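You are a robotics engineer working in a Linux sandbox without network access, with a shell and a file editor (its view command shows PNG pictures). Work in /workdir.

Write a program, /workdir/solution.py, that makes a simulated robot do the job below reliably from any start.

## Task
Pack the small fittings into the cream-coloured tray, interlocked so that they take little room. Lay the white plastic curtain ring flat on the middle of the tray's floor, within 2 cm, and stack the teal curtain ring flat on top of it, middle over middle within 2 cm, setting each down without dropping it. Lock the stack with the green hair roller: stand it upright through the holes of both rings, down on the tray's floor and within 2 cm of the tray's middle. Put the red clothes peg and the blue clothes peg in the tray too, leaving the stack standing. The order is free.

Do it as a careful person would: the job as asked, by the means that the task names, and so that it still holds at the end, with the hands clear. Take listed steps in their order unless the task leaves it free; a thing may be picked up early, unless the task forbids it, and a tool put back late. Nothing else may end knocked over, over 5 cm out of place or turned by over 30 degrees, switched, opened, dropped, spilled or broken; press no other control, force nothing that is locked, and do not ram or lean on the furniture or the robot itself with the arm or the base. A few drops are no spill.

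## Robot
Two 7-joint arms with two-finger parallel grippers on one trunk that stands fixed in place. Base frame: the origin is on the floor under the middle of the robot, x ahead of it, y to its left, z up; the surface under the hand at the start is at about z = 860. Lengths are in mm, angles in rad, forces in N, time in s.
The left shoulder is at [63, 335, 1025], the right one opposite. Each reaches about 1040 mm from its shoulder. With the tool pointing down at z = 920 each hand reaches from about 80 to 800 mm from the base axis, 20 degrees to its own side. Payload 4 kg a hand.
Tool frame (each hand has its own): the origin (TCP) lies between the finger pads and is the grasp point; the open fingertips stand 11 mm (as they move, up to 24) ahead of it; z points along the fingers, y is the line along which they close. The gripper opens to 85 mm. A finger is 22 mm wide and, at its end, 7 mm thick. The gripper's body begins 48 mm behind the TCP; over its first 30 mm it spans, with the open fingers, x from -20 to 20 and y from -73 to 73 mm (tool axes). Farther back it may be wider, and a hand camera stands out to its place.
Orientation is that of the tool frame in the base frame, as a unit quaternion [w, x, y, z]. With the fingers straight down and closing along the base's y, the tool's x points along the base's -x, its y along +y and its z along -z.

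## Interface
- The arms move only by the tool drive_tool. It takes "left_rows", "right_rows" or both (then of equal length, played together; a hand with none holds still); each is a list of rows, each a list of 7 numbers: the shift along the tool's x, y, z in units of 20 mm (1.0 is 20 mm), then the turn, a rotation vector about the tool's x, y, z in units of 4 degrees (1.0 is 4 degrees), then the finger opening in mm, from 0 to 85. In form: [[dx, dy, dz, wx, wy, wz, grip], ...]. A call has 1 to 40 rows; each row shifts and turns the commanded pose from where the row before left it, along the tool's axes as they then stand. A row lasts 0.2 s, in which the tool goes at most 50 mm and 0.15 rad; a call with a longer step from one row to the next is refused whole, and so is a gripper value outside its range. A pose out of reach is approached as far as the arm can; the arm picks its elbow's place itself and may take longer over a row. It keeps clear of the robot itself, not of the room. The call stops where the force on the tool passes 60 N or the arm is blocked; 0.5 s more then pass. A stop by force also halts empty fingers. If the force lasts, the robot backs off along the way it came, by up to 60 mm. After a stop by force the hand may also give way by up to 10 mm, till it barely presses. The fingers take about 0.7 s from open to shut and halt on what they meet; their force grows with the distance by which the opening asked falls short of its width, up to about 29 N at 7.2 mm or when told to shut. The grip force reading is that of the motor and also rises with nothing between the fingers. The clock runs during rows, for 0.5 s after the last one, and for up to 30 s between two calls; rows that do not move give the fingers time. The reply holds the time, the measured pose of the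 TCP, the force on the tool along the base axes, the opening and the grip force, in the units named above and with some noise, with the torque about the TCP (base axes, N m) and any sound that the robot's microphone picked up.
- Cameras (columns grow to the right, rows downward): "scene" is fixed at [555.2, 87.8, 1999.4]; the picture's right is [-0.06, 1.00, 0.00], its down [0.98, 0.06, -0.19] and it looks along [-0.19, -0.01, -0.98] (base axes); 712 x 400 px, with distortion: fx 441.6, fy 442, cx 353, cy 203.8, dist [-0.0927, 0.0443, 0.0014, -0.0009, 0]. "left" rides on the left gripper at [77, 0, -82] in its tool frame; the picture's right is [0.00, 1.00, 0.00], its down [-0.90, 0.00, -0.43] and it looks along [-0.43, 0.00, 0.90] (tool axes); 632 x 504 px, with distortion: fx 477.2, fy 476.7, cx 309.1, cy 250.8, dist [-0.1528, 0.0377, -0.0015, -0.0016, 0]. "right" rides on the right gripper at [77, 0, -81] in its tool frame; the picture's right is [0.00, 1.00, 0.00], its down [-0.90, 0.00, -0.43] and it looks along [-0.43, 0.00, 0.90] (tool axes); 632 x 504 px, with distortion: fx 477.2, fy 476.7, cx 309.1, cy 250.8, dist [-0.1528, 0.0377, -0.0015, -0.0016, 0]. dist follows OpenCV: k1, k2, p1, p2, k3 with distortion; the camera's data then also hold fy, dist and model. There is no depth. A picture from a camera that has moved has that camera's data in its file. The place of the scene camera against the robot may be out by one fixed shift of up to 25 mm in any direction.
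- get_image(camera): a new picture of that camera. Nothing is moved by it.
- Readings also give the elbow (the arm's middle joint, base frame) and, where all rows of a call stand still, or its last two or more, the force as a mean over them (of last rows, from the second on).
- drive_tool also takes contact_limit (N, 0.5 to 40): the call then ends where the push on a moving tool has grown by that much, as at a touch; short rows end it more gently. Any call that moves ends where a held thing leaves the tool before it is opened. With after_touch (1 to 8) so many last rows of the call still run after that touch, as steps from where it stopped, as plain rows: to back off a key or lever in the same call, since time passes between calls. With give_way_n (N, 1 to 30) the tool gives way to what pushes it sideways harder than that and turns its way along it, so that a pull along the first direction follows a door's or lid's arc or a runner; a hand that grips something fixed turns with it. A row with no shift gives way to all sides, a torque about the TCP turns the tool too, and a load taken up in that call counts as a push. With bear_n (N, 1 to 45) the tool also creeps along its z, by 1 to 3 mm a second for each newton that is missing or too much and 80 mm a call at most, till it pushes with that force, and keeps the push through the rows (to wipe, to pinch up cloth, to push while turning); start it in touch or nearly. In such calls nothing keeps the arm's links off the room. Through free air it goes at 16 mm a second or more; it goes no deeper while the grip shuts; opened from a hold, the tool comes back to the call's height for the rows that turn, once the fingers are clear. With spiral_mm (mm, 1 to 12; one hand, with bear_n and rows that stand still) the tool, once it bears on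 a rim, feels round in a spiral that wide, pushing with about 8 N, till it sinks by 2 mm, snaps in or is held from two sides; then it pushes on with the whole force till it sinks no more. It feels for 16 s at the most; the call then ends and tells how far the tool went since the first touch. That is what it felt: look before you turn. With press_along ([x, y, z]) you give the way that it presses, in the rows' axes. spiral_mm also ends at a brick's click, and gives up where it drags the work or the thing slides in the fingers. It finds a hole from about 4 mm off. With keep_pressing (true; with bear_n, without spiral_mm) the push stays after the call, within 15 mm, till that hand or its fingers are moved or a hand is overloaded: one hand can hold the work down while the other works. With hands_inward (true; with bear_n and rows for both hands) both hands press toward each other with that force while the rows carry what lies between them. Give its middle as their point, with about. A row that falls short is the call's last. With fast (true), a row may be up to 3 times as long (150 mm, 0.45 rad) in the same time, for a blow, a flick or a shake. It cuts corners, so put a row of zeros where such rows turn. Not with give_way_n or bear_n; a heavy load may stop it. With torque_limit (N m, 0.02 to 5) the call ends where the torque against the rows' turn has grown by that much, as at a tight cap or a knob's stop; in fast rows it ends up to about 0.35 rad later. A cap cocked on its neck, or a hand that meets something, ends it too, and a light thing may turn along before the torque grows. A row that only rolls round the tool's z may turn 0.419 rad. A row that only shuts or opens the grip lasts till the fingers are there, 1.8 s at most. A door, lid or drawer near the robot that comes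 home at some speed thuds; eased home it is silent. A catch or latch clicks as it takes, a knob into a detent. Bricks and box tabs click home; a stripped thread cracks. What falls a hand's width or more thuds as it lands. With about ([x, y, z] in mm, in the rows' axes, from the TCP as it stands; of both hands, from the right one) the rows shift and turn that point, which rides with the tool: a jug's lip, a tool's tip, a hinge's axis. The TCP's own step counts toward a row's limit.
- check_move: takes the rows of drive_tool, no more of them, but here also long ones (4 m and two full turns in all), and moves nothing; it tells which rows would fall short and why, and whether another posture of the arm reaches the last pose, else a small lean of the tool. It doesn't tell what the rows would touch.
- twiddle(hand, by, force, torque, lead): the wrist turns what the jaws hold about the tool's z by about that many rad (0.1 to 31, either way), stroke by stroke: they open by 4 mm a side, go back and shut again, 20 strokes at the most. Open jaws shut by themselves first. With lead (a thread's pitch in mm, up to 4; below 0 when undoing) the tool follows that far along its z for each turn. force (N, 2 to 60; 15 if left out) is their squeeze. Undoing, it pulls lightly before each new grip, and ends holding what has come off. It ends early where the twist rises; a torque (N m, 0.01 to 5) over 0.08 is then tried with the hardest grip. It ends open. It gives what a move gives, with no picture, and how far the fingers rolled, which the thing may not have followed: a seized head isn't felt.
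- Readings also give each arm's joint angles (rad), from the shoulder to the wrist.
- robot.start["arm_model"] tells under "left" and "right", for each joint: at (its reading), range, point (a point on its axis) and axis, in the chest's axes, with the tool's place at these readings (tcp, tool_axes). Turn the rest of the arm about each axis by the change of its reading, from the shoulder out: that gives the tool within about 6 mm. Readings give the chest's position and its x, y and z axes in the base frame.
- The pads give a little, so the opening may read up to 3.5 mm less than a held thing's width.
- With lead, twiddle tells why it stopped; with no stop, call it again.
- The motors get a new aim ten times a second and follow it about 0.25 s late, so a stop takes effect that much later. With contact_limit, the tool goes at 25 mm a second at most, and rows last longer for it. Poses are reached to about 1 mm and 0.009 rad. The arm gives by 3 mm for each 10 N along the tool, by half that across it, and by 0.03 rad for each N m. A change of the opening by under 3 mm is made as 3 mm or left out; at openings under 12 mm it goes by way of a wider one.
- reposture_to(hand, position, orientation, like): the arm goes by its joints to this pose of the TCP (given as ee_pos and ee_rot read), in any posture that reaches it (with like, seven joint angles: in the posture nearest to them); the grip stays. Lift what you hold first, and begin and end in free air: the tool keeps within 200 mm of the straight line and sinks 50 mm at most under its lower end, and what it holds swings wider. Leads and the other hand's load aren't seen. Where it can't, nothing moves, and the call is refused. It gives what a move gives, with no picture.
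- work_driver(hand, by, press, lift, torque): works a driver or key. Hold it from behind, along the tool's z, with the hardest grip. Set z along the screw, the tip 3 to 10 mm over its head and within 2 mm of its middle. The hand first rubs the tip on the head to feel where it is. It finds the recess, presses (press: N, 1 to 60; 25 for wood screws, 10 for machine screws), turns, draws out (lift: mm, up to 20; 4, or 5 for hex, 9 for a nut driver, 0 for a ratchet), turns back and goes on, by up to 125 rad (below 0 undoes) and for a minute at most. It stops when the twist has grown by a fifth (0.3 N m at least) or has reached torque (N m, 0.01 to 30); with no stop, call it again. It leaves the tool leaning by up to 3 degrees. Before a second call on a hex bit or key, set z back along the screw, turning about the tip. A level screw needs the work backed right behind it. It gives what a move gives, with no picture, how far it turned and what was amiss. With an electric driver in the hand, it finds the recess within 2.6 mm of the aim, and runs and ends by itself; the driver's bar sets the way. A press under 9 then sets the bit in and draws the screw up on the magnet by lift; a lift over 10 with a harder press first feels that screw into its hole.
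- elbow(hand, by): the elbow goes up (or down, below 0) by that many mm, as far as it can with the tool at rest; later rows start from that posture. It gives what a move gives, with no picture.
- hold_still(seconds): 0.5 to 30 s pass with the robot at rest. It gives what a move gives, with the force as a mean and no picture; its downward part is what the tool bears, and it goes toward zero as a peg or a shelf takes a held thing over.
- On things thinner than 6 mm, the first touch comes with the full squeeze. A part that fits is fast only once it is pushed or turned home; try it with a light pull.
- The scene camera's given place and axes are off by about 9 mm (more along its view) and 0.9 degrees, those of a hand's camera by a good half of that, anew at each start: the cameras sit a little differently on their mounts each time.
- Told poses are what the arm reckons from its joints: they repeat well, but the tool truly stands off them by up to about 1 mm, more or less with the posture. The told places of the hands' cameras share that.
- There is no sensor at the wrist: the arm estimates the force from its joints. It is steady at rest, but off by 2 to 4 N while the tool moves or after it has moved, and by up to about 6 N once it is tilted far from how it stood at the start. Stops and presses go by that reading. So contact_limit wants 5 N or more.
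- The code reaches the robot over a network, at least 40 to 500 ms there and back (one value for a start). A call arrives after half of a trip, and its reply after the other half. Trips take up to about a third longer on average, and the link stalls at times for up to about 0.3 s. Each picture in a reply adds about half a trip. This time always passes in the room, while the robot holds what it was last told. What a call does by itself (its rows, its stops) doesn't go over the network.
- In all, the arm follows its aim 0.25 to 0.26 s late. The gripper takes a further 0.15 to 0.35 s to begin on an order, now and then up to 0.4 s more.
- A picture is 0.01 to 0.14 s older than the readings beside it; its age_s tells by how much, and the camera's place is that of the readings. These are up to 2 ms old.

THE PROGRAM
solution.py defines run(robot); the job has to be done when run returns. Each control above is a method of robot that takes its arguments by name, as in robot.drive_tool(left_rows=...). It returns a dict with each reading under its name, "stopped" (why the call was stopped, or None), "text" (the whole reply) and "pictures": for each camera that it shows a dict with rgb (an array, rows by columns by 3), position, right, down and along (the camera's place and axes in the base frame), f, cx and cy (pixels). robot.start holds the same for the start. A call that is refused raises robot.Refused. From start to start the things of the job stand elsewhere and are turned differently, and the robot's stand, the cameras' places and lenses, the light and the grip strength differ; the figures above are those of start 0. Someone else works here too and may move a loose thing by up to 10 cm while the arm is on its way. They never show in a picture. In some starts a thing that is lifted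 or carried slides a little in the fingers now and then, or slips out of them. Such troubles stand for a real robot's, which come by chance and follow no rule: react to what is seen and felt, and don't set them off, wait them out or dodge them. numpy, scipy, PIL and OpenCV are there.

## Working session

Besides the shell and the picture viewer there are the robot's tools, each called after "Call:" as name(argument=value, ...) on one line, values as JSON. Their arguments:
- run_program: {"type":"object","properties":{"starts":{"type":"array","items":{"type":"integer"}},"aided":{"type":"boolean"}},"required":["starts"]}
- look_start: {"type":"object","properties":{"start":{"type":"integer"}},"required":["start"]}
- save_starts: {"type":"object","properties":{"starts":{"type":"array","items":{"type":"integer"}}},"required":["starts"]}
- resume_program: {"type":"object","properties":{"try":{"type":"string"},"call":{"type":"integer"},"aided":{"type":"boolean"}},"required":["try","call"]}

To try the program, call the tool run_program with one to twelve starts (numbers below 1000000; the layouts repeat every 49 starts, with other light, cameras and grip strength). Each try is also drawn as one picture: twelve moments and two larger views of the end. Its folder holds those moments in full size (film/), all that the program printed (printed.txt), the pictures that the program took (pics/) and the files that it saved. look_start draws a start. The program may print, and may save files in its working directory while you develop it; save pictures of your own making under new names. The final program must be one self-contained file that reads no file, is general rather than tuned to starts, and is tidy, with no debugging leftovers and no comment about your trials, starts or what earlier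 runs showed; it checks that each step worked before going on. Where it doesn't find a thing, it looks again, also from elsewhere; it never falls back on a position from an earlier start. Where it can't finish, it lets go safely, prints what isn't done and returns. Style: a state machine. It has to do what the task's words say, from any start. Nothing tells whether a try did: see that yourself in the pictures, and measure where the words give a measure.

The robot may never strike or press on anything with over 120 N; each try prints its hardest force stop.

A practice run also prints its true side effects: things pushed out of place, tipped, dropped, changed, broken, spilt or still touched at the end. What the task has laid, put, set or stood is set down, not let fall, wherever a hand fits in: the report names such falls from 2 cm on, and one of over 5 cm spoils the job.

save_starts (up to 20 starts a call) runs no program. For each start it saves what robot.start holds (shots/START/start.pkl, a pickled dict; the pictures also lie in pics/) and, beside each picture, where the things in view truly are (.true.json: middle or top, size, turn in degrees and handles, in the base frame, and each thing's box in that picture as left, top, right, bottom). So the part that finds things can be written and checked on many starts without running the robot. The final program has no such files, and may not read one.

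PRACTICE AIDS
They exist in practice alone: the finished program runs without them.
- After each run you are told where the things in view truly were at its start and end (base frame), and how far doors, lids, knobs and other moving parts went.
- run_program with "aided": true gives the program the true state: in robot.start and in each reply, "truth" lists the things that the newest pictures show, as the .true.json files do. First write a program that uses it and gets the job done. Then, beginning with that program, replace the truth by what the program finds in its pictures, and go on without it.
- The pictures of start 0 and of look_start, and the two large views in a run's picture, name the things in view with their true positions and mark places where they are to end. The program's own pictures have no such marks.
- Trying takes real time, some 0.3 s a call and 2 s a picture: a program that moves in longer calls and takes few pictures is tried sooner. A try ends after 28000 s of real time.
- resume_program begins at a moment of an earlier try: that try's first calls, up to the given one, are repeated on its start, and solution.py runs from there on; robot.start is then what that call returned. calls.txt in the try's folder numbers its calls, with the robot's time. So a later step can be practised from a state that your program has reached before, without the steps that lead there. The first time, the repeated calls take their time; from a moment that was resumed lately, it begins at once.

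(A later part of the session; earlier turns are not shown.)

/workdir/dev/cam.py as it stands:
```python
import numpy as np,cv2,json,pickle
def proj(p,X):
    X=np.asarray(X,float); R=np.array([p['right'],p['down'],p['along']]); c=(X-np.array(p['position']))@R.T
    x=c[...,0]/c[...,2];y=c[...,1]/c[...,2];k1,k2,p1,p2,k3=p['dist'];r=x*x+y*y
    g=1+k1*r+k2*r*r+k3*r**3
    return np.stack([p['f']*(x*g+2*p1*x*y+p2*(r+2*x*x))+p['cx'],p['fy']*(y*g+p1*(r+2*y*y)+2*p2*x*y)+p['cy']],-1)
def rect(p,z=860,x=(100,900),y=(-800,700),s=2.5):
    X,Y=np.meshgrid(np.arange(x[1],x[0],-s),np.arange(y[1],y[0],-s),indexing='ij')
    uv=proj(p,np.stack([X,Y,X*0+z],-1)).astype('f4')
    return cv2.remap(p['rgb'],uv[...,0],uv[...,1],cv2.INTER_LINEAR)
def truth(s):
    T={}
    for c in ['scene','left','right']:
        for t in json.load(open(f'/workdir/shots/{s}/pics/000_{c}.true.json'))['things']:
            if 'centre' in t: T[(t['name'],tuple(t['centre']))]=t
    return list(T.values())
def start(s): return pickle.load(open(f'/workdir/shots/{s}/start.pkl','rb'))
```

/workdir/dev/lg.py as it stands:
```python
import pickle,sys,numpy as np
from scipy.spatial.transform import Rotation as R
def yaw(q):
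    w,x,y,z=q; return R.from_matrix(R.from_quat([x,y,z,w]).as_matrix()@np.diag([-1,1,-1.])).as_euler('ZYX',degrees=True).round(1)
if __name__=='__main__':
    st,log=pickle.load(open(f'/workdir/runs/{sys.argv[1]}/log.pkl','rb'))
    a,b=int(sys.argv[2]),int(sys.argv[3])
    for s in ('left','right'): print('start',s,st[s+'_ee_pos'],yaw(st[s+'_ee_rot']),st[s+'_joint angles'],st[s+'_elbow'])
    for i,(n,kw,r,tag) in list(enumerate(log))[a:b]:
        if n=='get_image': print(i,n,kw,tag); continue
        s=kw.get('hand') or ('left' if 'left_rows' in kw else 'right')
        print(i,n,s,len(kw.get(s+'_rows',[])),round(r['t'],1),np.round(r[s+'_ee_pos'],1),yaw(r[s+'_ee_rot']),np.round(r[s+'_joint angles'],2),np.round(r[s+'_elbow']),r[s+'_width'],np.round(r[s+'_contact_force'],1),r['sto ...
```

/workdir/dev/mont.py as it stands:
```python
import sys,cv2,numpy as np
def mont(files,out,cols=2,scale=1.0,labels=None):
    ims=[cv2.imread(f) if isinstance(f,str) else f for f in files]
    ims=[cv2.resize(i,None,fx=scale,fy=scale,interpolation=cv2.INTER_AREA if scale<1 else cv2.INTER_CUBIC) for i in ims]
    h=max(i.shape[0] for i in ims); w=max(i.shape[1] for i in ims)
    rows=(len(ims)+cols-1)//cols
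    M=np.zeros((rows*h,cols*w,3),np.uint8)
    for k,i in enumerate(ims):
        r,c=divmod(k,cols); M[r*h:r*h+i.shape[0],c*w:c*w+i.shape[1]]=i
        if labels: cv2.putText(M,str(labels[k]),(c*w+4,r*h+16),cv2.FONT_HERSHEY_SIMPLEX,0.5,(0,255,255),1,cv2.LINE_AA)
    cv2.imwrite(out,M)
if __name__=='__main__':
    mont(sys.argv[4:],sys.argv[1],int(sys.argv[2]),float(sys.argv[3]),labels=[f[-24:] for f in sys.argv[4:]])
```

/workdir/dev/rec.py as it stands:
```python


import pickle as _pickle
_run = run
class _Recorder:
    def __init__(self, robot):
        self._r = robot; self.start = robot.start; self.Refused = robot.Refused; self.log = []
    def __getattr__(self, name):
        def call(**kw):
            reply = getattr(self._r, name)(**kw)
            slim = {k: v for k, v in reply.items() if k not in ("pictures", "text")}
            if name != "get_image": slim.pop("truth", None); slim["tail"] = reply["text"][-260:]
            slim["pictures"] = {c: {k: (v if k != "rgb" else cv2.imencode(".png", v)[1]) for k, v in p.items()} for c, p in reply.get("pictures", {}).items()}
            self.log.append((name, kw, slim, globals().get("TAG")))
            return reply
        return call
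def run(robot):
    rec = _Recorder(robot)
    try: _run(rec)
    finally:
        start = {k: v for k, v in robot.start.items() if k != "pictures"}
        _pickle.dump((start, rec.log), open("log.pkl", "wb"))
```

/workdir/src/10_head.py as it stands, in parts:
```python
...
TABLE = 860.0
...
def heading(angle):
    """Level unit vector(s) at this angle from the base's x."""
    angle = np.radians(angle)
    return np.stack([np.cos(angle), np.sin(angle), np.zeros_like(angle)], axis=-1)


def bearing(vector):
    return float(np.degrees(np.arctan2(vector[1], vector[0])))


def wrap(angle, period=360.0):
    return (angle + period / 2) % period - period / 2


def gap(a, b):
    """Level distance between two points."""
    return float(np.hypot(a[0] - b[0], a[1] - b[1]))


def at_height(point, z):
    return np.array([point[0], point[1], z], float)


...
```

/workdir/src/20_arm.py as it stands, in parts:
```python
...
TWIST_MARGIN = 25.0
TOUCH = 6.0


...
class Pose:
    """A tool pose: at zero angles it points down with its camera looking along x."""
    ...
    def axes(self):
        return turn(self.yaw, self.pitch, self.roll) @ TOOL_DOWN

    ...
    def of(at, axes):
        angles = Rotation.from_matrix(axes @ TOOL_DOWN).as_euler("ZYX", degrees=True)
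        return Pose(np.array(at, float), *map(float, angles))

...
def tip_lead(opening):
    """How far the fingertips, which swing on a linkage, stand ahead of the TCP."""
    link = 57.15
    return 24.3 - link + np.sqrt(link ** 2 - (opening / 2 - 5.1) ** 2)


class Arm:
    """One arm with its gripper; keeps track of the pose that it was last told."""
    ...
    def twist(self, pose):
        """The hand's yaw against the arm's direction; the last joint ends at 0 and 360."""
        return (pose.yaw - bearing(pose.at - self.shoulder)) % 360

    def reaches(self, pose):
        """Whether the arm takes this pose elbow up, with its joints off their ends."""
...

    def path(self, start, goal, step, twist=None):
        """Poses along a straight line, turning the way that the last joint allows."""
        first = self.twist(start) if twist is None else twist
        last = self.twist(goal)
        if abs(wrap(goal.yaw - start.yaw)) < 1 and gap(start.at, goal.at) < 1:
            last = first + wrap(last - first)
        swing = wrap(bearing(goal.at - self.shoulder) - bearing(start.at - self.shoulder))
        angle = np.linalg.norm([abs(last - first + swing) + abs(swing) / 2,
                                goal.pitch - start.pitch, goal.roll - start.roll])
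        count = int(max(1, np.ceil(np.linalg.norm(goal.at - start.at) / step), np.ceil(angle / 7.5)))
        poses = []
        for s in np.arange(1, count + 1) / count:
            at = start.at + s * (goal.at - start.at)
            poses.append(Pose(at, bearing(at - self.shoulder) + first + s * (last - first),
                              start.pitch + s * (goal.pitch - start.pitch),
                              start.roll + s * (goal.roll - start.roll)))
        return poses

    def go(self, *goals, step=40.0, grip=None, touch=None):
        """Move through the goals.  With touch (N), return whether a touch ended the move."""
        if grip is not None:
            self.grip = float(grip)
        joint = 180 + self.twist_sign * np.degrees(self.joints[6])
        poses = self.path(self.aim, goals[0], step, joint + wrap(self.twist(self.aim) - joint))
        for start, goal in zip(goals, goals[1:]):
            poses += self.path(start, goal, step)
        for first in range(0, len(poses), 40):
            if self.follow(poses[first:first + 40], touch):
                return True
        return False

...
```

View /workdir/view/a.png

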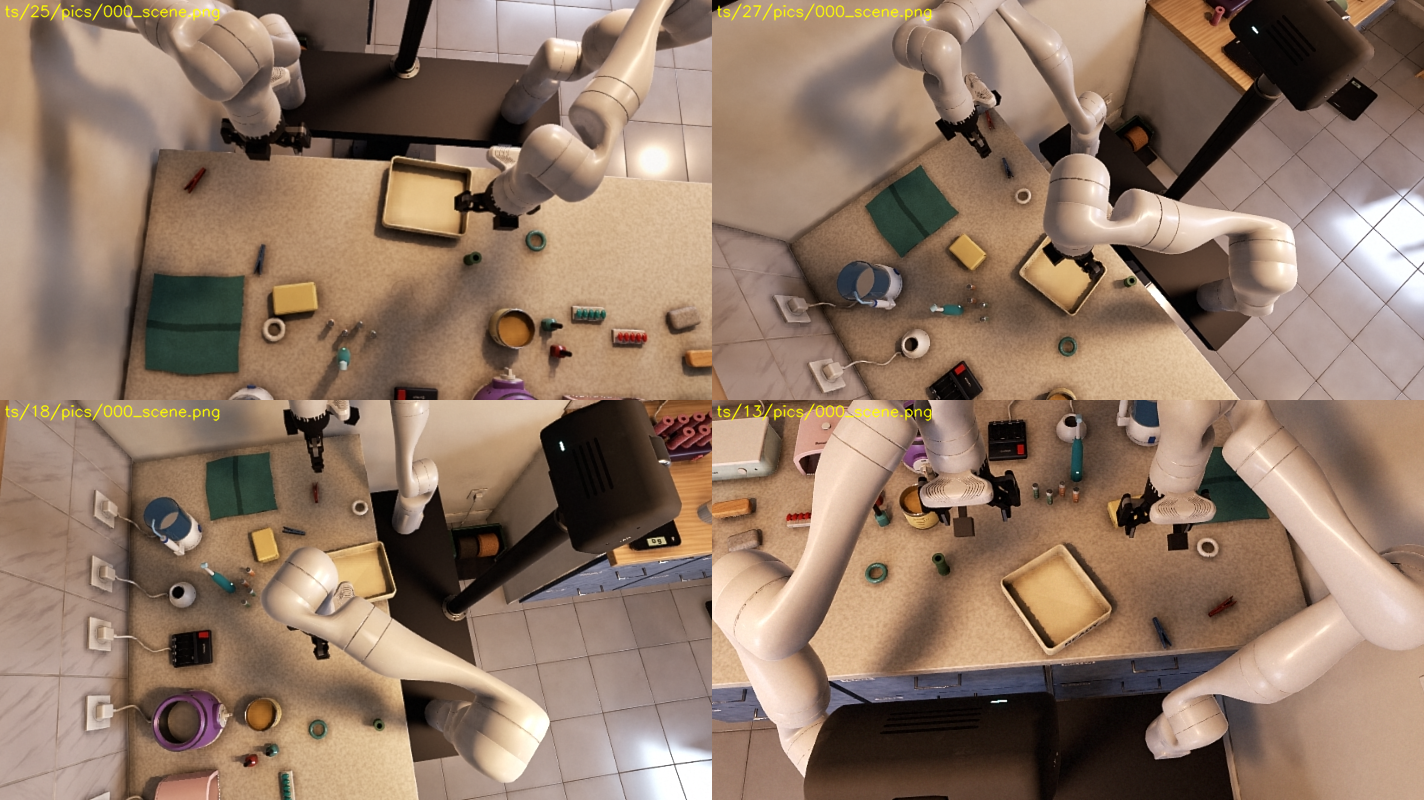

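```bash
cd /workdir && python3 dev/lg.py 010_start12 0 200 | cut -c1-190 | awk 'NR<=2 || NR>28' | head -90
```

```text
start left [450.3, 92.2, 1096.1] [-0.1  0.   0. ] [0.316, 0.372, -0.356, 1.262, 0.127, 1.529, 2.489] [205.0, 289.0, 1418.0]
start right [413.5, -201.2, 1128.6] [0. 0. 0.] [-0.49, 0.326, -1.18, 1.407, 0.3, 1.606, 2.48] [169.0, -399.1, 1424.9]
26 get_image {'camera': 'right'} ('look', 'curtain ring', (np.float64(359.0), np.float64(-330.0), np.float64(866.0)))
27 drive_tool right 1 47.5 [ 357.4 -273.  1124.7] [-44.2  -0.1  -0.3] [ 0.08 -0.02 -0.1   1.63  0.    1.54  2.18] [  51. -336. 1445.] 14.0 [-0.5 -0.7 -1.1] 
28 get_image {'camera': 'right'} ('look', 'curtain ring', (np.float64(359.0), np.float64(-330.0), np.float64(866.0)))
29 drive_tool right 2 48.6 [ 301.  -274.2 1124.5] [-44.2  -0.1  -0.1] [ 0.09 -0.16 -0.11  1.75 -0.01  1.55  2.17] [  -6. -341. 1440.] 14.0 [-1.8 -0.4 -0.7] 
30 get_image {'camera': 'right'} ('look', 'curtain ring', (np.float64(359.0), np.float64(-330.0), np.float64(866.0)))
31 drive_tool right 5 50.5 [ 358.5 -329.9  974.8] [-44.3   0.2   0.2] [ 0.    0.07  0.01  2.04 -0.01  1.03  2.38] [  88. -335. 1445.] 14.0 [-2.  -0.2 -0.7] 
32 get_image {'camera': 'right'} ('near', 'curtain ring', (np.float64(359.0), np.float64(-330.0), np.float64(866.0)))
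33 drive_tool right 8 52.9 [ 358.7 -329.6  959.1] [-98.9   0.1  -0.1] [ 0.05  0.09  0.06  2.07 -0.01  0.98  1.43] [  98. -333. 1444.] 60.5 [-2.5 -0.1  0.2] 
34 get_image {'camera': 'right'} ('close', 'curtain ring', (np.float64(359.0), np.float64(-330.0), np.float64(866.0)))
35 drive_tool right 9 55.4 [ 330.5 -301.8 1124.4] [-43.5   0.    0. ] [ 0.13 -0.1   0.03  1.7   0.    1.54  2.28] [  19. -341. 1443.] 14.4 [-1.8 -0.1 -2.3] 
36 drive_tool right 8 57.6 [ 299.9 -400.1 1139.6] [-90.2   0.1  -0.2] [-0.07 -0.16  0.18  1.7   0.03  1.6   1.81] [  -5. -331. 1441.] 14.4 [-2.4  0.7 -2.5] 
37 drive_tool left 1 58.4 [ 300.1  400.  1139.9] [89.9 -0.1  0.1] [-0.15 -0.16  0.11  1.7   0.02  1.6   1.83] [  -4.  325. 1441.] 14.0 [ 0.5  0.3 -0.1] 
38 drive_tool left 12 61.3 [ 259.1  228.1 1125.9] [23.7 -0.3  0.2] [ 0.23 -0.22 -0.18  1.78 -0.03  1.57  2.32] [ -28.  356. 1435.] 14.0 [0.3 0.4 0.2] 
39 get_image {'camera': 'left'} ('look', 'hair roller', (np.float64(296.0), np.float64(245.0), np.float64(891.0)))
40 drive_tool left 1 62.2 [ 275.9  192.2 1125.3] [23.9  0.2  0.4] [ 0.26 -0.13 -0.25  1.72 -0.03  1.56  2.22] [   7.  350. 1442.] 14.0 [-0.2  1.8  0.4] 
41 get_image {'camera': 'left'} ('look', 'hair roller', (np.float64(296.0), np.float64(245.0), np.float64(891.0)))
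42 drive_tool left 2 63.4 [ 222.8  212.8 1125.1] [23.9 -0.   0.1] [ 0.26 -0.28 -0.23  1.82 -0.06  1.59  2.24] [ -51.  366. 1429.] 14.0 [ 1.8 -0.2  1.2] 
43 get_image {'camera': 'left'} ('look', 'hair roller', (np.float64(296.0), np.float64(245.0), np.float64(891.0)))
44 drive_tool left 5 65.1 [296.1 244.6 974.8] [24.2  0.2 -0.1] [ 0.22 -0.04 -0.12  2.15 -0.01  1.03  2.39] [  44.  339. 1445.] 14.0 [ 0.3 -0.7 -0.9] 
45 get_image {'camera': 'left'} ('near', 'hair roller', (np.float64(296.0), np.float64(245.0), np.float64(891.0)))
46 drive_tool left 8 67.4 [296.2 244.7 962.3] [79.1 -0.1  0.2] [ 0.19 -0.02 -0.14  2.17 -0.    0.99  1.42] [  52.  337. 1445.] 60.1 [0.  1.1 0.2] 
47 get_image {'camera': 'left'} ('close', 'hair roller', (np.float64(296.0), np.float64(245.0), np.float64(891.0)))
48 drive_tool left 9 69.8 [ 259.6  228.7 1125.7] [24.  -0.1 -0.2] [ 0.35 -0.22 -0.08  1.79 -0.02  1.57  2.3 ] [ -25.  367. 1435.] 14.4 [ 1.6  0.2 -1.4] 
49 drive_tool left 12 72.9 [ 300.2  400.1 1139.6] [89.9  0.2 -0.1] [-0.04 -0.16  0.2   1.7   0.03  1.6   1.82] [  -7.  332. 1440.] 14.4 [ 0.7 -0.5 -0.6] 
50 drive_tool right 15 76.5 [ 298.  -119.4 1124.2] [-8.1 -0.  -0.2] [ 0.43  0.02 -0.3   1.59  0.01  1.54  2.27] [  68. -333. 1446.] 14.4 [-2.2 -2.2 -1.5] 
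51 get_image {'camera': 'right'} ('look', 'clothes peg', (np.float64(338.0), np.float64(-126.0), np.float64(866.0)))
52 drive_tool right 1 77.3 [ 303.5  -80.1 1124.8] [-8.1  0.1 -0.2] [ 0.49  0.1  -0.34  1.51  0.04  1.54  2.16] [  98. -316. 1444.] 14.4 [-1.5 -0.6 -1.3] 
53 reposture_to right 0 78.8 [ 303.9  -80.6 1124.9] [-8.1  0.   0. ] [ 0.73  0.09 -0.08  1.52  0.01  1.54  2.2 ] [  90. -311. 1444.] 14.4 [-2.  -0.2 -1.3] 
54 get_image {'camera': 'right'} ('look', 'clothes peg', (np.float64(338.0), np.float64(-126.0), np.float64(866.0)))
55 drive_tool right 2 79.9 [ 258.5 -114.7 1125.6] [-8.3 -0.2  0.1] [ 0.72 -0.05 -0.09  1.65 -0.    1.54  2.18] [  47. -348. 1445.] 14.4 [-0.6  1.3 -0.2] 
56 get_image {'camera': 'right'} ('look', 'clothes peg', (np.float64(338.0), np.float64(-126.0), np.float64(866.0)))
57 drive_tool right 5 81.7 [ 338.2 -126.3  975.1] [-8.3  0.1 -0.1] [ 0.67  0.17  0.05  1.92 -0.01  1.06  2.38] [ 119. -290. 1439.] 14.4 [-0.8 -0.1 -2.4] 
58 get_image {'camera': 'right'} ('near', 'clothes peg', (np.float64(338.0), np.float64(-126.0), np.float64(866.0)))
59 drive_tool right 8 84.0 [ 337.7 -125.6  959.3] [-63.3   0.2   0. ] [ 0.75  0.19  0.15  1.95 -0.04  1.    1.44] [ 122. -279. 1438.] 60.1 [-3.1  1.1 -1.1] 
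60 get_image {'camera': 'right'} ('close', 'clothes peg', (np.float64(338.0), np.float64(-126.0), np.float64(866.0)))
61 drive_tool right 9 86.5 [ 298.2 -119.7 1124.6] [-8.3 -0.2 -0.1] [0.75 0.01 0.03 1.6  0.   1.53 2.27] [  66. -332. 1446.] 14.4 [-2.8  0.7 -1.2] 
62 drive_tool right 15 90.2 [ 299.  -400.4 1139.4] [-90.3   0.1  -0.1] [ 0.33 -0.19  0.48  1.71  0.09  1.6   1.71] [ -12. -361. 1438.] 14.4 [-1.7 -0.3 -1.2] 
63 reposture_to right 0 92.4 [ 300.3 -400.  1139.3] [-90.2  -0.   -0.2] [-0.24 -0.15  0.04  1.7   0.01  1.6   1.85] [  -3. -320. 1441.] 14.4 [-2.7 -0.4 -0.4] 
64 drive_tool left 18 96.7 [ 264.3   51.1 1125. ] [-4.7  0.2 -0. ] [ 0.58  0.09 -0.4   1.52  0.04  1.54  2.25] [  94.  315. 1444.] 14.4 [ 0.5  1.5 -1.7] 
65 reposture_to left 0 98.4 [ 265.2   52.  1124.8] [-4.6  0.2 -0.1] [ 0.84  0.08 -0.09  1.52  0.    1.54  2.29] [  85.  310. 1444.] 14.4 [ 0.4  0.5 -0.8] 
66 get_image {'camera': 'left'} ('look', 'sorting tray', (np.float64(305.0), np.float64(49.0), np.float64(882.0)))
67 drive_tool left 1 99.3 [ 261.5   12.1 1124.7] [-4.6  0.3  0.1] [ 0.95  0.15 -0.06  1.44  0.01  1.55  2.21] [ 101.  282. 1441.] 14.4 [1.5 0.  0.9] 
68 get_image {'camera': 'left'} ('look', 'sorting tray', (np.float64(305.0), np.float64(49.0), np.float64(882.0)))
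69 drive_tool left 2 100.5 [ 225.2   56.4 1125.4] [-4.6 -0.2  0. ] [ 0.94  0.01 -0.08  1.59  0.    1.53  2.2 ] [  68.  329. 1446.] 14.4 [ 2.6  0.4 -0.1] 
70 get_image {'camera': 'left'} ('look', 'sorting tray', (np.float64(305.0), np.float64(49.0), np.float64(882.0)))
71 drive_tool left 18 105.5 [ 300.8  399.3 1139.4] [90.  -0.2 -0.1] [ 0.34 -0.19  0.48  1.71  0.09  1.6   1.71] [ -12.  362. 1438.] 14.4 [ 1.5 -0.3 -0.2] 
72 reposture_to left 0 107.8 [ 300.3  399.4 1139.8] [90.  -0.2 -0.1] [-0.23 -0.16  0.04  1.7   0.01  1.6   1.84] [  -4.  320. 1441.] 14.4 [2.1 1.1 0.4] 
73 drive_tool right 6 109.5 [ 251.2 -345.1 1125.1] [-56.7   0.1   0.1] [-0.08 -0.3   0.    1.84  0.    1.59  2.24] [ -63. -326. 1427.] 14.4 [-1.3 -0.6 -1.8] 
74 get_image {'camera': 'right'} ('look', 'clothes peg', (np.float64(273.0), np.float64(-379.0), np.float64(866.0)))
75 drive_tool right 1 110.3 [ 284.9 -323.  1124.6] [-56.7  -0.1  -0.1] [-0.05 -0.21 -0.06  1.79 -0.01  1.57  2.15] [ -29. -331. 1436.] 14.4 [-3.7 -0.8 -0.7] 
76 get_image {'camera': 'right'} ('look', 'clothes peg', (np.float64(273.0), np.float64(-379.0), np.float64(866.0)))
77 drive_tool right 2 111.4 [ 228.6 -312.4 1124.7] [-56.7  -0.1   0.2] [-0.08 -0.35 -0.1   1.87 -0.03  1.61  2.14] [ -87. -324. 1419.] 14.4 [-0.5  0.8 -0.3] 
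78 get_image {'camera': 'right'} ('look', 'clothes peg', (np.float64(273.0), np.float64(-379.0), np.float64(866.0)))
79 drive_tool right 5 113.1 [ 272.5 -379.5  975.1] [-56.5   0.2  -0.1] [-0.11 -0.13  0.11  2.22  0.01  1.05  2.37] [   6. -329. 1442.] 14.4 [-2.6 -0.3 -0.1] 
80 get_image {'camera': 'right'} ('near', 'clothes peg', (np.float64(273.0), np.float64(-379.0), np.float64(866.0)))
81 drive_tool right 8 115.3 [ 273.1 -379.5  959.5] [-1.118e+02  1.000e-01  2.000e-01] [-0.2  -0.11  0.03  2.26  0.    0.98  1.42] [  15. -326. 1443.] 59.5 [-2.3  0.6  2.9] 
82 get_image {'camera': 'right'} ('close', 'clothes peg', (np.float64(273.0), np.float64(-379.0), np.float64(866.0)))
83 drive_tool right 9 117.8 [ 251.1 -345.8 1125.4] [-56.6  -0.2   0.1] [ 0.01 -0.3   0.06  1.85  0.02  1.59  2.2 ] [ -64. -336. 1427.] 14.4 [-2.5 -0.4 -1.2] 
84 drive_tool right 6 119.5 [ 300.2 -400.2 1139.3] [-89.9   0.2  -0.2] [-0.14 -0.16  0.13  1.7   0.02  1.6   1.83] [  -4. -327. 1441.] 14.4 [-3.2 -0.3 -2.9] 
```

```bash
cd /workdir && python3 dev/lg.py 010_start12 85 200 | cut -c1-170 | tail -n +3;  python3 dev/lg.py 010_start23 0 200 | cut -c1-150 | grep -n "get_image" | cut -c1-120 | awk -F"'" '{print $6,$8}' | uniq -c | tr '\n' ';'
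```

```text
      8  ;      3 look curtain ring;      1 near curtain ring;      1 close curtain ring;      3 look hair roller;      1 near hair roller;      1 close hair roller;      3 look clothes peg;      1 near clothes peg;      1 close clothes peg;      3 look sorting tray;      3 look clothes peg;
```

```bash
cd /workdir && python3 dev/lg.py 010_start12 0 26 | cut -c1-170 | tail -n +3 | grep -v get_image | tail -8; python3 dev/lg.py 010_start23 0 200 | cut -c1-150 | tail -9
```

```text
14 drive_tool left 12 28.6 [ 299.9  400.6 1140.2] [90.1  0.   0. ] [-0.16 -0.16  0.11  1.7   0.02  1.6   1.83] [  -5.  325. 1440.] 14.0 [ 0.6 -0.4 -1.7] 
15 drive_tool right 3 29.9 [ 400.3 -380.  1139.8] [-89.8  -0.2  -0.2] [-0.24  0.08 -0.1   1.48  0.01  1.59  1.71] [  89. -343. 1444.] 14.0 [-3.1  0.3 -1.5] 
17 drive_tool right 13 33.2 [ 480.6 -299.4 1139.4] [-179.9   -0.3   -0.3] [ 0.05  0.26 -0.02  1.25  0.    1.63 -0.07] [ 170. -330. 1431.] 14.0 [-1.1 -0.3 -0.4] 
19 drive_tool right 14 36.6 [ 429.7 -120.2 1139.4] [-90.2  -0.1   0.1] [ 0.25  0.29 -0.38  1.23  0.11  1.64  0.96] [ 177. -306. 1428.] 14.0 [-1.4 -1.9 -0.6] 
20 reposture_to right 0 38.2 [ 429.6 -119.8 1140. ] [-90.2   0.    0. ] [ 0.5   0.27 -0.02  1.24  0.01  1.63  1.05] [ 161. -281. 1430.] 14.0 [-2.2 -1.1 -0.7] 
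22 drive_tool right 12 41.2 [ 480.  -230.3 1139.7] [-14.9   0.    0.2] [ 0.11  0.29 -0.17  1.22  0.05  1.64  2.61] [ 179. -322. 1428.] 14.0 [-2.7  2.3 -0.3] 
24 drive_tool right 12 44.3 [ 299.4 -400.4 1140.3] [-90.3  -0.2   0.3] [-0.18 -0.16  0.09  1.7   0.02  1.6   1.83] [  -7. -324. 1440.] 14.0 [-0.2  0.7 -1.1] 
25 drive_tool right 8 46.6 [ 330.6 -301.1 1124.4] [-44.2  -0.1  -0.2] [ 0.04 -0.1  -0.05  1.7  -0.    1.54  2.28] [  18. -337. 1443.] 14.0 [-2.  -3.3 -0.5] 
72 drive_tool right 13 124.4 [ 300.  -400.5 1141.1] [-90.   -0.2   0. ] [ 0.1  -0.17  0.3   1.7   0.05  1.6   1.78] [  -9. -343. 1440.] 13.9 [ 2.5  1.
73 reposture_to right 0 126.2 [ 300.2 -400.  1141. ] [-89.8  -0.2  -0.1] [-0.22 -0.16  0.05  1.7   0.01  1.6   1.84] [  -4. -321. 1441.] 13.9 [ 3.2  1
74 drive_tool right 2 127.4 [ 361.5 -434.5 1124.4] [-78.9   0.   -0.2] [-0.23  0.01  0.11  1.6   0.    1.54  2.1 ] [  64. -337. 1446.] 13.9 [-0.4  0. 
75 get_image {'camera': 'right'} ('look', 'clothes peg', (np.float64(385.0), np.float64(-552.0), np.float64(866.0)))
76 drive_tool right 1 128.9 [ 400.4 -426.5 1124.8] [-78.6  -0.2  -0.1] [-0.2   0.09  0.09  1.51 -0.    1.54  2.06] [  97. -343. 1444.] 13.9 [-0.8  0.7
77 get_image {'camera': 'right'} ('look', 'clothes peg', (np.float64(385.0), np.float64(-552.0), np.float64(866.0)))
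78 drive_tool right 2 130.7 [ 353.1 -395.1 1125.2] [-78.6  -0.3   0.2] [-0.16 -0.04  0.05  1.64  0.    1.53  1.99] [  43. -333. 1445.] 13.9 [-0.7  0.3
79 get_image {'camera': 'right'} ('look', 'clothes peg', (np.float64(385.0), np.float64(-552.0), np.float64(866.0)))
80 drive_tool right 2 132.3 [ 300.3 -399.6 1140.2] [-90.3   0.2   0.4] [-0.2  -0.16  0.08  1.7   0.01  1.6   1.84] [  -6. -322. 1440.] 13.9 [ 0.2 -1.8
```

```bash
cd /workdir && cat src/10_head.py src/20_arm.py > /tmp/m.py && python3 - <<'E'
import sys,pickle; sys.path[:0]=['dev','/tmp']
from m import *
from cam import truth
for s in (12,23):
    st,log=pickle.load(open(f'runs/010_start{s}/log.pkl','rb'))
    T={}
    for n,kw,r,tag in log:
        if tag=='survey' and n=='get_image':
            for t in r['truth']:
                if 'centre' in t and t['name'] in ("curtain ring", "hair roller", "clothes peg", "sorting tray"): T[(t['name'],tuple(t['centre']))]=t
    print(list(T))
    class R: start=st
    for (name,c) in T:
        c=np.array(c); side='left' if c[1]>-70 else 'right'; sg=1 if side=='left' else -1
        a=Arm(R,side); b=bearing(c-a.shoulder)
        for tw, back in product((45, 90), (40, 80, 120)):
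            yaw = b + sg * tw
            p = Pose(at_height(c, 1125) - back * heading(yaw), yaw)
            if a.reaches(p) and p.at[1] > -450: break
        s0=Pose(np.array([300,400*sg,1140.]),90*sg)
        P=[s0]+a.path(s0,p,40)
        print(name,c,p,np.round(np.diff([q.yaw for q in P]),1))
E
```

```text
[('curtain ring', (359.0, -330.0, 866.0)), ('curtain ring', (637.0, 167.0, 866.0)), ('hair roller', (296.0, 245.0, 891.0)), ('clothes peg', (338.0, -126.0, 866.0)), ('sorting tray', (305.0, 49.0, 882.0)), ('clothes peg', (273.0, -379.0, 866.0))]
curtain ring [ 359. -330.  866.] Pose(at=array([ 330.27815872, -302.16017541, 1125.        ]), yaw=-44.10660803194577, pitch=0.0, roll=0.0) [365.9   5.9   5.8   5.8   5.7   5.7   5.6   5.5]
curtain ring [637. 167. 866.] Pose(at=array([ 601.91723823,  147.78542672, 1125.        ]), yaw=28.709199811092816, pitch=0.0, roll=0.0) [-8.7 -7.7 -6.9 -6.2 -5.6 -5.1 -4.7 -4.4 -4.2 -4.  -3.8]
hair roller [296. 245. 891.] Pose(at=array([ 259.44614376,  228.75759888, 1125.        ]), yaw=23.95757102264212, pitch=0.0, roll=0.0) [-5.  -5.1 -5.3 -5.4 -5.5 -5.6 -5.7 -5.7 -5.7 -5.7 -5.6 -5.6]
clothes peg [ 338. -126.  866.] Pose(at=array([ 298.42300076, -120.1981786 , 1125.        ]), yaw=-8.339916023429353, pitch=0.0, roll=0.0) [365.8   6.    6.    6.1   6.1   6.    5.9   5.7   5.5   5.3   5.1   4.9
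   4.7   4.4   4.2]
sorting tray [305.  49. 882.] Pose(at=array([ 265.1307397 ,   52.23142125, 1125.        ]), yaw=-4.633719510883758, pitch=0.0, roll=0.0) [-5.7 -5.9 -6.1 -6.2 -6.2 -6.2 -6.1 -5.9 -5.7 -5.5 -5.3 -5.  -4.7 -4.5
 -4.2 -4.  -3.8 -3.6]
clothes peg [ 273. -379.  866.] Pose(at=array([ 250.99337573, -345.59777719, 1125.        ]), yaw=-56.62162498026293, pitch=0.0, roll=0.0) [365.2   5.3   5.5   5.6   5.8   6. ]
[('curtain ring', (316.0, -418.0, 866.0)), ('curtain ring', (578.0, 65.0, 866.0)), ('hair roller', (526.0, 193.0, 891.0)), ('clothes peg', (473.0, -494.0, 866.0)), ('sorting tray', (432.0, -177.0, 882.0)), ('clothes peg', (385.0, -552.0, 866.0))]
curtain ring [ 316. -418.  866.] Pose(at=array([ 297.75886783, -382.40138911, 1125.        ]), yaw=-62.868883322290685, pitch=0.0, roll=0.0) [366.8   6.8   6.8   6.8]
curtain ring [578.  65. 866.] Pose(at=array([ 539.82808901,   53.04570322, 1125.        ]), yaw=17.38899001761374, pitch=0.0, roll=0.0) [-8.9 -8.2 -7.4 -6.8 -6.1 -5.6 -5.2 -4.8 -4.4 -4.1 -3.9 -3.7 -3.5]
hair roller [526. 193. 891.] Pose(at=array([ 490.69326054,  174.20015563, 1125.        ]), yaw=28.03404398320364, pitch=0.0, roll=0.0) [-7.8 -7.3 -6.7 -6.2 -5.8 -5.4 -5.1 -4.8 -4.5 -4.3 -4.1]
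clothes peg [ 473. -494.  866.] Pose(at=array([ 440.46146039, -420.91618893, 1125.        ]), yaw=-66.00030718693569, pitch=0.0, roll=0.0) [366.2   6.    5.9   5.8]
sorting tray [ 432. -177.  882.] Pose(at=array([ 394.89092345, -162.06961362, 1125.        ]), yaw=-21.91678994393004, pitch=0.0, roll=0.0) [367.    6.8   6.6   6.3   6.1   5.8   5.5   5.3   5.    4.8   4.6   4.4]
clothes peg [ 385. -552.  866.] Pose(at=array([ 361.44098731, -434.33533699, 1125.        ]), yaw=-78.67785701692694, pitch=0.0, roll=0.0) [365.5   5.9]
```

```bash
cd /workdir && cat > dev/data.py <<'E'
import pickle,cv2,numpy as np
def load(run):
    st,log=pickle.load(open(f'/workdir/runs/{run}/log.pkl','rb'))
    out=[]; last={'left':st,'right':st}
    for n,kw,r,tag in log:
        if n=='get_image':
            c=kw['camera']; p=dict(r['pictures'][c]); p['rgb']=cv2.imdecode(p['rgb'],-1)
            out.append(dict(side=c,tag=tag,pic=p,reading=last[c],truth=r.get('truth',[])))
        elif 'left_ee_pos' in r: last={'left':r,'right':r}
    return st,out
RUNS=['008_start6']+[f'010_start{s}' for s in (8,12,15,18,23)]
E
python3 - <<'E'
import sys; sys.path.insert(0,'/workdir/dev')
from data import *; from mont import mont
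st,o=load('010_start15')
mont([d['pic']['rgb'][...,::-1].copy() for d in o if d['tag']=='survey'],'/workdir/view/a.png',4,0.7)
print({k:v for k,v in o[0]['pic'].items() if k!='rgb'})
print(st.keys())
E
```

```text
{'position': array([ 399.2,  304.8, 1223.2]), 'right': array([-1.0e+00, -1.8e-03, -7.0e-04]), 'down': array([-0.0019,  0.9044,  0.4267]), 'along': array([-1.000e-04,  4.267e-01, -9.044e-01]), 'f': 477.2, 'cx': 309.1, 'cy': 250.8, 'fy': 476.7, 'dist': array([-0.1528,  0.0377, -0.0015, -0.0016,  0.    ]), 'model': 'radial', 'age_s': 0.047}
dict_keys(['stopped', 'text', 't', 'left_ee_pos', 'left_ee_rot', 'left_contact_force', 'left_wrist_torque', 'left_width', 'left_finger_force', 'left_joint angles', 'left_elbow', 'right_ee_pos', 'right_ee_rot', 'right_contact_force', 'right_wrist_torque', 'right_width', 'right_finger_force', 'right_joint angles', 'right_elbow', 'chest position', 'chest axes', 'truth', 'arm_model'])
```

View /workdir/view/a.png

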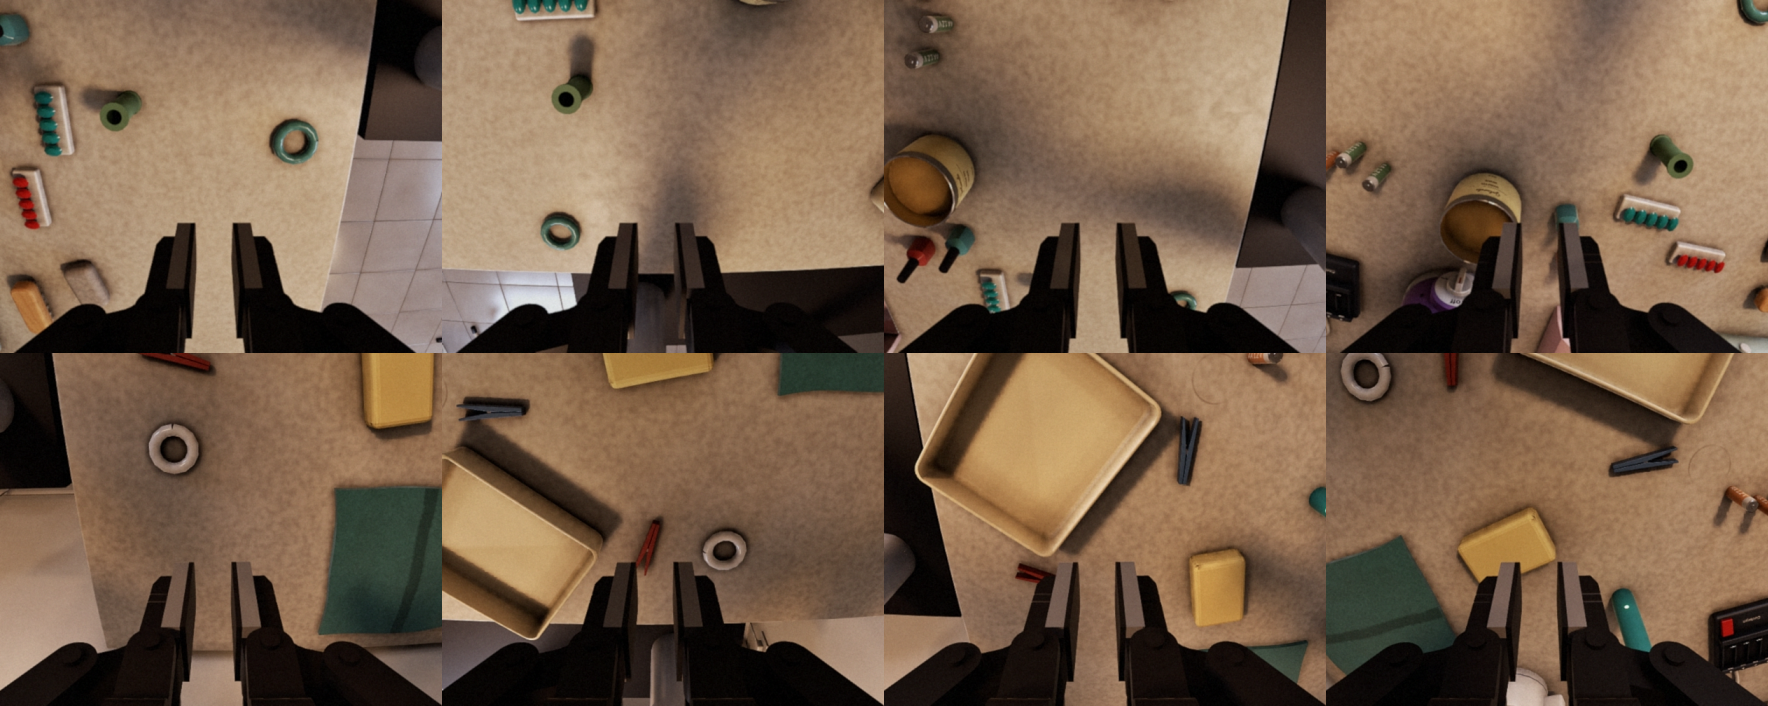

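```bash
cd /workdir && python3 - <<'E'
import re
s=open('src/20_arm.py').read()
old=s[s.index("    def path(self"):s.index("    def go(self")]
new='''    def path(self, start, goal, step, twist=None):
        """Poses along a straight line, turning the way that the last joint allows."""
        first = self.twist(start) if twist is None else twist
        last = self.twist(goal)
        if abs(wrap(goal.yaw - start.yaw)) < 1 and gap(start.at, goal.at) < 1:
            last = first + wrap(last - first)
        count = max(1, int(np.ceil(np.linalg.norm(goal.at - start.at) / step)))
        while True:
            poses = [start]
            for s in np.arange(1, count + 1) / count:
                at = start.at + s * (goal.at - start.at)
                poses.append(Pose(at, bearing(at - self.shoulder) + first + s * (last - first),
                                  start.pitch + s * (goal.pitch - start.pitch),
                                  start.roll + s * (goal.roll - start.roll)))
            turns = np.diff([(p.yaw, p.pitch, p.roll) for p in poses], axis=0)
            if abs(last - first) / count < 30 and np.abs(wrap(turns)).sum(axis=1).max() < ROW_TURN:
                return poses[1:]
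            count += 1

'''
s=s.replace(old,new).replace("TOUCH = 6.0\n","ROW_TURN = 8.0\nTOUCH = 6.0\n")
open('src/20_arm.py','w').write(s)
E
cat > src/30_view.py <<'E'


# ---------------------------------------------------------------- the hand cameras

class View:
    """A hand camera's picture, with the camera's place and the part that the fingers leave free."""

    def __init__(self, picture, tool, opening, mount=np.zeros(6)):
        self.rgb = np.asarray(picture["rgb"], np.float32)
        self.focal = np.array([picture["f"], picture.get("fy", picture["f"])])
        self.middle = np.array([picture["cx"], picture["cy"]])
        self.dist = np.array(picture.get("dist", np.zeros(5)), float)
        self.told_at = np.array(picture["position"], float)
        self.told_axes = Rotation.from_matrix(
            np.array([picture["right"], picture["down"], picture["along"]]).T).as_matrix()
        self.tool, self.opening = tool, opening
        self.remount(mount)

    def remount(self, mount):
        """Correct the told place by a shift (mm) and a turn (degrees) in the camera's axes."""
        self.at = self.told_at + self.told_axes @ mount[:3]
        self.axes = self.told_axes @ Rotation.from_rotvec(mount[3:], degrees=True).as_matrix()

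    def pixels(self, points):
        local = (points - self.at) @ self.axes
        depth = np.maximum(local[..., 2], 1.0)
        x, y = np.clip(local[..., 0] / depth, -1.2, 1.2), np.clip(local[..., 1] / depth, -1.2, 1.2)
        k1, k2, p1, p2, k3 = self.dist
        r = x * x + y * y
        bulge = 1 + r * (k1 + r * (k2 + r * k3))
        return self.middle + self.focal * np.stack([x * bulge + 2 * p1 * x * y + p2 * (r + 2 * x * x),
                                                    y * bulge + 2 * p2 * x * y + p1 * (r + 2 * y * y)], -1)

    def shows(self, points, pixels=None):
        """Whether the points lie in the picture and not behind the fingers."""
        pixels = self.pixels(points) if pixels is None else pixels
        inside = ((pixels > 2) & (pixels < np.array(self.rgb.shape[1::-1]) - 3)).all(-1)
        camera = (self.at - self.tool.at) @ self.tool.axes
        ray = (points - self.at) @ self.tool.axes
        reach = np.minimum((-12 - camera[0]) / np.minimum(ray[..., 0], -1e-6), 1e3)
        passing = camera + reach[..., None] * ray
        return inside & ((passing[..., 2] > tip_lead(self.opening) + 3)
                         | (np.abs(passing[..., 1]) < self.opening / 2 - 2))

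    def colours(self, points):
        """The colours seen toward a 2-d array of points, and where they are valid."""
        pixels = self.pixels(points)
        rgb = cv2.remap(self.rgb, pixels.astype(np.float32), None, cv2.INTER_LINEAR,
                        borderMode=cv2.BORDER_REPLICATE)
        return rgb, self.shows(points, pixels)

    def onto(self, points, z):
        """Where the sight lines through the points meet a height."""
        ray = points - self.at
        return self.at + ray * ((z - self.at[2]) / ray[..., 2])[..., None]

    def spot(self, z=TABLE):
        """The middle of what the picture shows at a height."""
        return self.onto(self.at + self.axes @ [0.0, -0.18, 1.0], z)


class Sheet:
    """A level square grid onto which pictures are laid; rows go along x, columns along y."""

    def __init__(self, middle, half, step):
        self.step, self.count = step, 2 * int(half / step) + 1
        self.corner = np.array(middle[:2], float) - step * (self.count // 2)

    def points(self, z):
        return self.point(np.moveaxis(np.indices((self.count, self.count)), 0, -1), z)

    def point(self, cells, z):
        level = self.corner + self.step * np.asarray(cells, float)
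        return np.concatenate([level, np.full(level.shape[:-1] + (1,), z)], -1)

    def cells(self, points):
        return (points[..., :2] - self.corner) / self.step


def blur(image, sigma):
    return cv2.GaussianBlur(image, (0, 0), sigma)


def grain(rgb, fine=0.8, coarse=4.0):
    """The fine pattern of a surface, freed from light and shade."""
    light = np.log(rgb.mean(-1) + 10)
    return np.clip(blur(light, fine) - blur(light, coarse), -0.05, 0.05)


def peak(scores):
    """The place of a score map's top, finer than a cell, or None where it is on the border."""
    cell = np.array(np.unravel_index(np.argmax(scores), scores.shape))
    if (cell == 0).any() or (cell == np.array(scores.shape) - 1).any():
        return None
    around = scores[cell[0] - 1:cell[0] + 2, cell[1] - 1:cell[1] + 2]
    return cell + [(a - c) / (2 * (a - 2 * b + c) - 1e-9) for a, b, c in (around[:, 1], around[1])]


def matching_spots(first, second, slack, patch=18):
    """Pairs of table points at which two views show the same bit of the table's grain."""
    sheet = Sheet((first.spot() + second.spot()) / 2, 260, 1.0)
    (one, seen_one), (two, seen_two) = (v.colours(sheet.points(TABLE)) for v in (first, second))
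    one, two = grain(one), grain(two)
    wide = patch + slack
    both = ndimage.minimum_filter(seen_one, 2 * patch + 1, mode="constant") & \
        ndimage.minimum_filter(seen_two, 2 * wide + 1, mode="constant")
    pairs = []
    for i, j in np.argwhere(both[::24, ::24]) * 24:
        if min(i, j) < wide or max(i, j) >= sheet.count - wide:
            continue
        scores = cv2.matchTemplate(two[i - wide:i + wide + 1, j - wide:j + wide + 1],
                                   one[i - patch:i + patch + 1, j - patch:j + patch + 1], cv2.TM_CCOEFF_NORMED)
        top = peak(scores)
        if top is not None and scores.max() > 0.45:
            pairs.append(sheet.point([(i, j), top - slack + (i, j)], TABLE))
    return np.reshape(pairs, (-1, 2, 3))


def find_mount(views):
    """How a camera truly sits on its hand: so that all its views agree on the table's grain.

    Returns the correction and how many matches bear it out."""
    mount, agreeing = np.zeros(6), 0
    for slack in (22, 5):
        sights = []
        for i, j in combinations(range(len(views)), 2):
            pairs = matching_spots(views[i], views[j], slack)
            sights.append([(k, (pairs[:, n] - views[k].at) @ views[k].axes) for n, k in enumerate((i, j))])

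        def misfit(unknown):
            sway = unknown[6:].reshape(-1, 3)
            for view in views:
                view.remount(unknown[:6])
            met = [[views[k].onto(views[k].at + rays @ views[k].axes.T, TABLE) + sway[k] * [1, 1, 0]
                    for k, rays in sight] for sight in sights]
            apart = np.concatenate([(a - b)[:, :2] for a, b in met])
            return np.r_[apart.ravel(), unknown[:3] / 30, unknown[3:6] / 3, sway.ravel() / 3]

        unknown = np.r_[mount, np.zeros(3 * len(views))]
        for scale in (3.0, 0.3):
            unknown = least_squares(misfit, unknown, loss="cauchy", f_scale=scale, max_nfev=30).x
        apart = misfit(unknown)[:-len(unknown)].reshape(-1, 2)
        mount, agreeing = unknown[:6], int((np.linalg.norm(apart, axis=1) < 0.6).sum())
    return mount, agreeing
E
cat > dev/lib.py <<'E'
import glob,sys,time,pickle
sys.path.insert(0,'/workdir/dev')
for _f in sorted(glob.glob('/workdir/src/*.py')): exec(compile(open(_f).read(),_f,'exec'))
from data import load,RUNS
from mont import mont
def tool(r,side):
    w,x,y,z=r[side+'_ee_rot']; return Pose.of(r[side+'_ee_pos'],Rotation.from_quat([x,y,z,w]).as_matrix())
def view(d,mount=np.zeros(6)): return View(d['pic'],tool(d['reading'],d['side']),d['reading'][d['side']+'_width'],mount)
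def bgr(a): return np.clip(a,0,255).astype('u1')[...,::-1].copy()
np.set_printoptions(precision=2,suppress=True,linewidth=170)
E
cat > /tmp/t.py <<'E'
from lib import *
M={}
for run in RUNS:
    st,o=load(run)
    for side in ('left','right'):
        V=[view(d) for d in o if d['tag']=='survey' and d['side']==side]
        t=time.time(); m,n=find_mount(V); t=time.time()-t
        V2=V+[view(d) for d in o if d['tag']!='survey' and d['side']==side and d['tag'][0] in('near','close')]
        m2,n2=find_mount([ (v.remount(np.zeros(6)),v)[1] for v in V2])
        print(run,side,m,n,round(t,1),m2,n2); M[run,side]=m
pickle.dump(M,open('/workdir/dev/mounts.pkl','wb'))
E
PYTHONPATH=dev python3 /tmp/t.py
```

```text
Traceback (most recent call last):
  File "/tmp/t.py", line 1, in <module>
    from lib import *
  File "/workdir/dev/lib.py", line 3, in <module>
    for _f in sorted(glob.glob('/workdir/src/*.py')): exec(compile(open(_f).read(),_f,'exec'))
                                                      ~~~~^^^^^^^^^^^^^^^^^^^^^^^^^^^^^^^^^^^^
  File "/workdir/src/10_head.py", line 11, in <module>
    import cv2
ModuleNotFoundError: No module named 'cv2'
```

```bash
cd /workdir && echo $PYTHONPATH; cat > dev/py <<'E'
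#!/bin/bash
PYTHONPATH=/workdir/dev:$PYTHONPATH exec python3 "$@"
E
cat > dev/build.sh <<'E'
#!/bin/bash
cd /workdir; cat src/*.py > solution.py
[ "$1" = rec ] && cat dev/rec.py >> solution.py
[ -n "$2" ] && cat "$2" >> solution.py
python3 -m py_compile solution.py && wc -l solution.py
E
chmod +x dev/py dev/build.sh; dev/py /tmp/t.py
```

```text
008_start6 left [ 0. -0. -0.  0.  0.  0.] 0 1.4 [ 1.1  -2.43 -7.97  0.39  0.02  0.4 ] 591
008_start6 right [-0.  0. -0.  0.  0.  0.] 0 1.2 [ 0.22  1.58 -2.38 -0.26  0.26  0.15] 609
010_start8 left [-0. -0. -0.  0.  0.  0.] 0 1.0 [-0.52  0.62 16.95 -0.14 -0.03  0.12] 645
010_start8 right [ 0.  0. -0.  0.  0.  0.] 0 1.2 [ 3.24 -3.34 -2.54 -0.15 -0.05  0.01] 993
010_start12 left [ 0.  0. -0.  0.  0.  0.] 0 1.1 [ 3.14  3.86 10.76  0.35 -0.   -0.44] 412
010_start12 right [-0.  0.  0. -0.  0.  0.] 0 1.1 [-0.2   0.61 -5.89 -0.13  0.04  0.09] 694
010_start15 left [0. 0. 0. 0. 0. 0.] 0 1.1 [-0.2  -1.31 -1.66  0.43  0.63 -0.05] 783
010_start15 right [ 0.  0. -0.  0.  0.  0.] 0 1.2 [ 2.28  3.84  2.5   0.15 -0.38  0.4 ] 710
010_start18 left [ 0.  0. -0.  0.  0.  0.] 0 1.2 [-4.09 -1.28  5.62 -0.17 -0.37  0.36] 634
010_start18 right [ 0.  0. -0.  0.  0.  0.] 0 1.2 [ 0.16  5.13  0.85 -0.18 -0.01 -0.22] 605
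010_start23 left [ 0.  0. -0.  0.  0.  0.] 0 1.4 [ 0.73 -2.03 -4.57  0.08  0.05  0.32] 691
010_start23 right [0. 0. 0. 0. 0. 0.] 0 1.4 [-5.91 10.28  0.54 -0.04  0.41 -0.05] 450
```

```bash
cd /workdir && cat > /tmp/t.py <<'E'
from lib import *
st,o=load('010_start15')
V=[view(d,np.array([-0.2,-1.31,-1.66,.43,.63,-.05])) for d in o if d['tag']=='survey' and d['side']=='left']
sh=Sheet((430,300),260,1.0); ims=[]
for v in V:
    c,ok=v.colours(sh.points(TABLE)); ims.append(bgr(c*ok[...,None]))
for v in V:
    c,ok=v.colours(sh.points(TABLE)); ims.append(bgr(np.repeat((128+grain(c)*2500*ok)[...,None],3,-1)))
mont(ims,'view/a.png',4,0.9)
for i,j in combinations(range(4),2): print(i,j,len(matching_spots(V[i],V[j],22)),len(matching_spots(V[i],V[j],5)))
E
dev/py /tmp/t.py
```

```text
0 1 83 106
0 2 7 8
0 3 68 81
1 2 103 111
1 3 95 116
2 3 76 82
```

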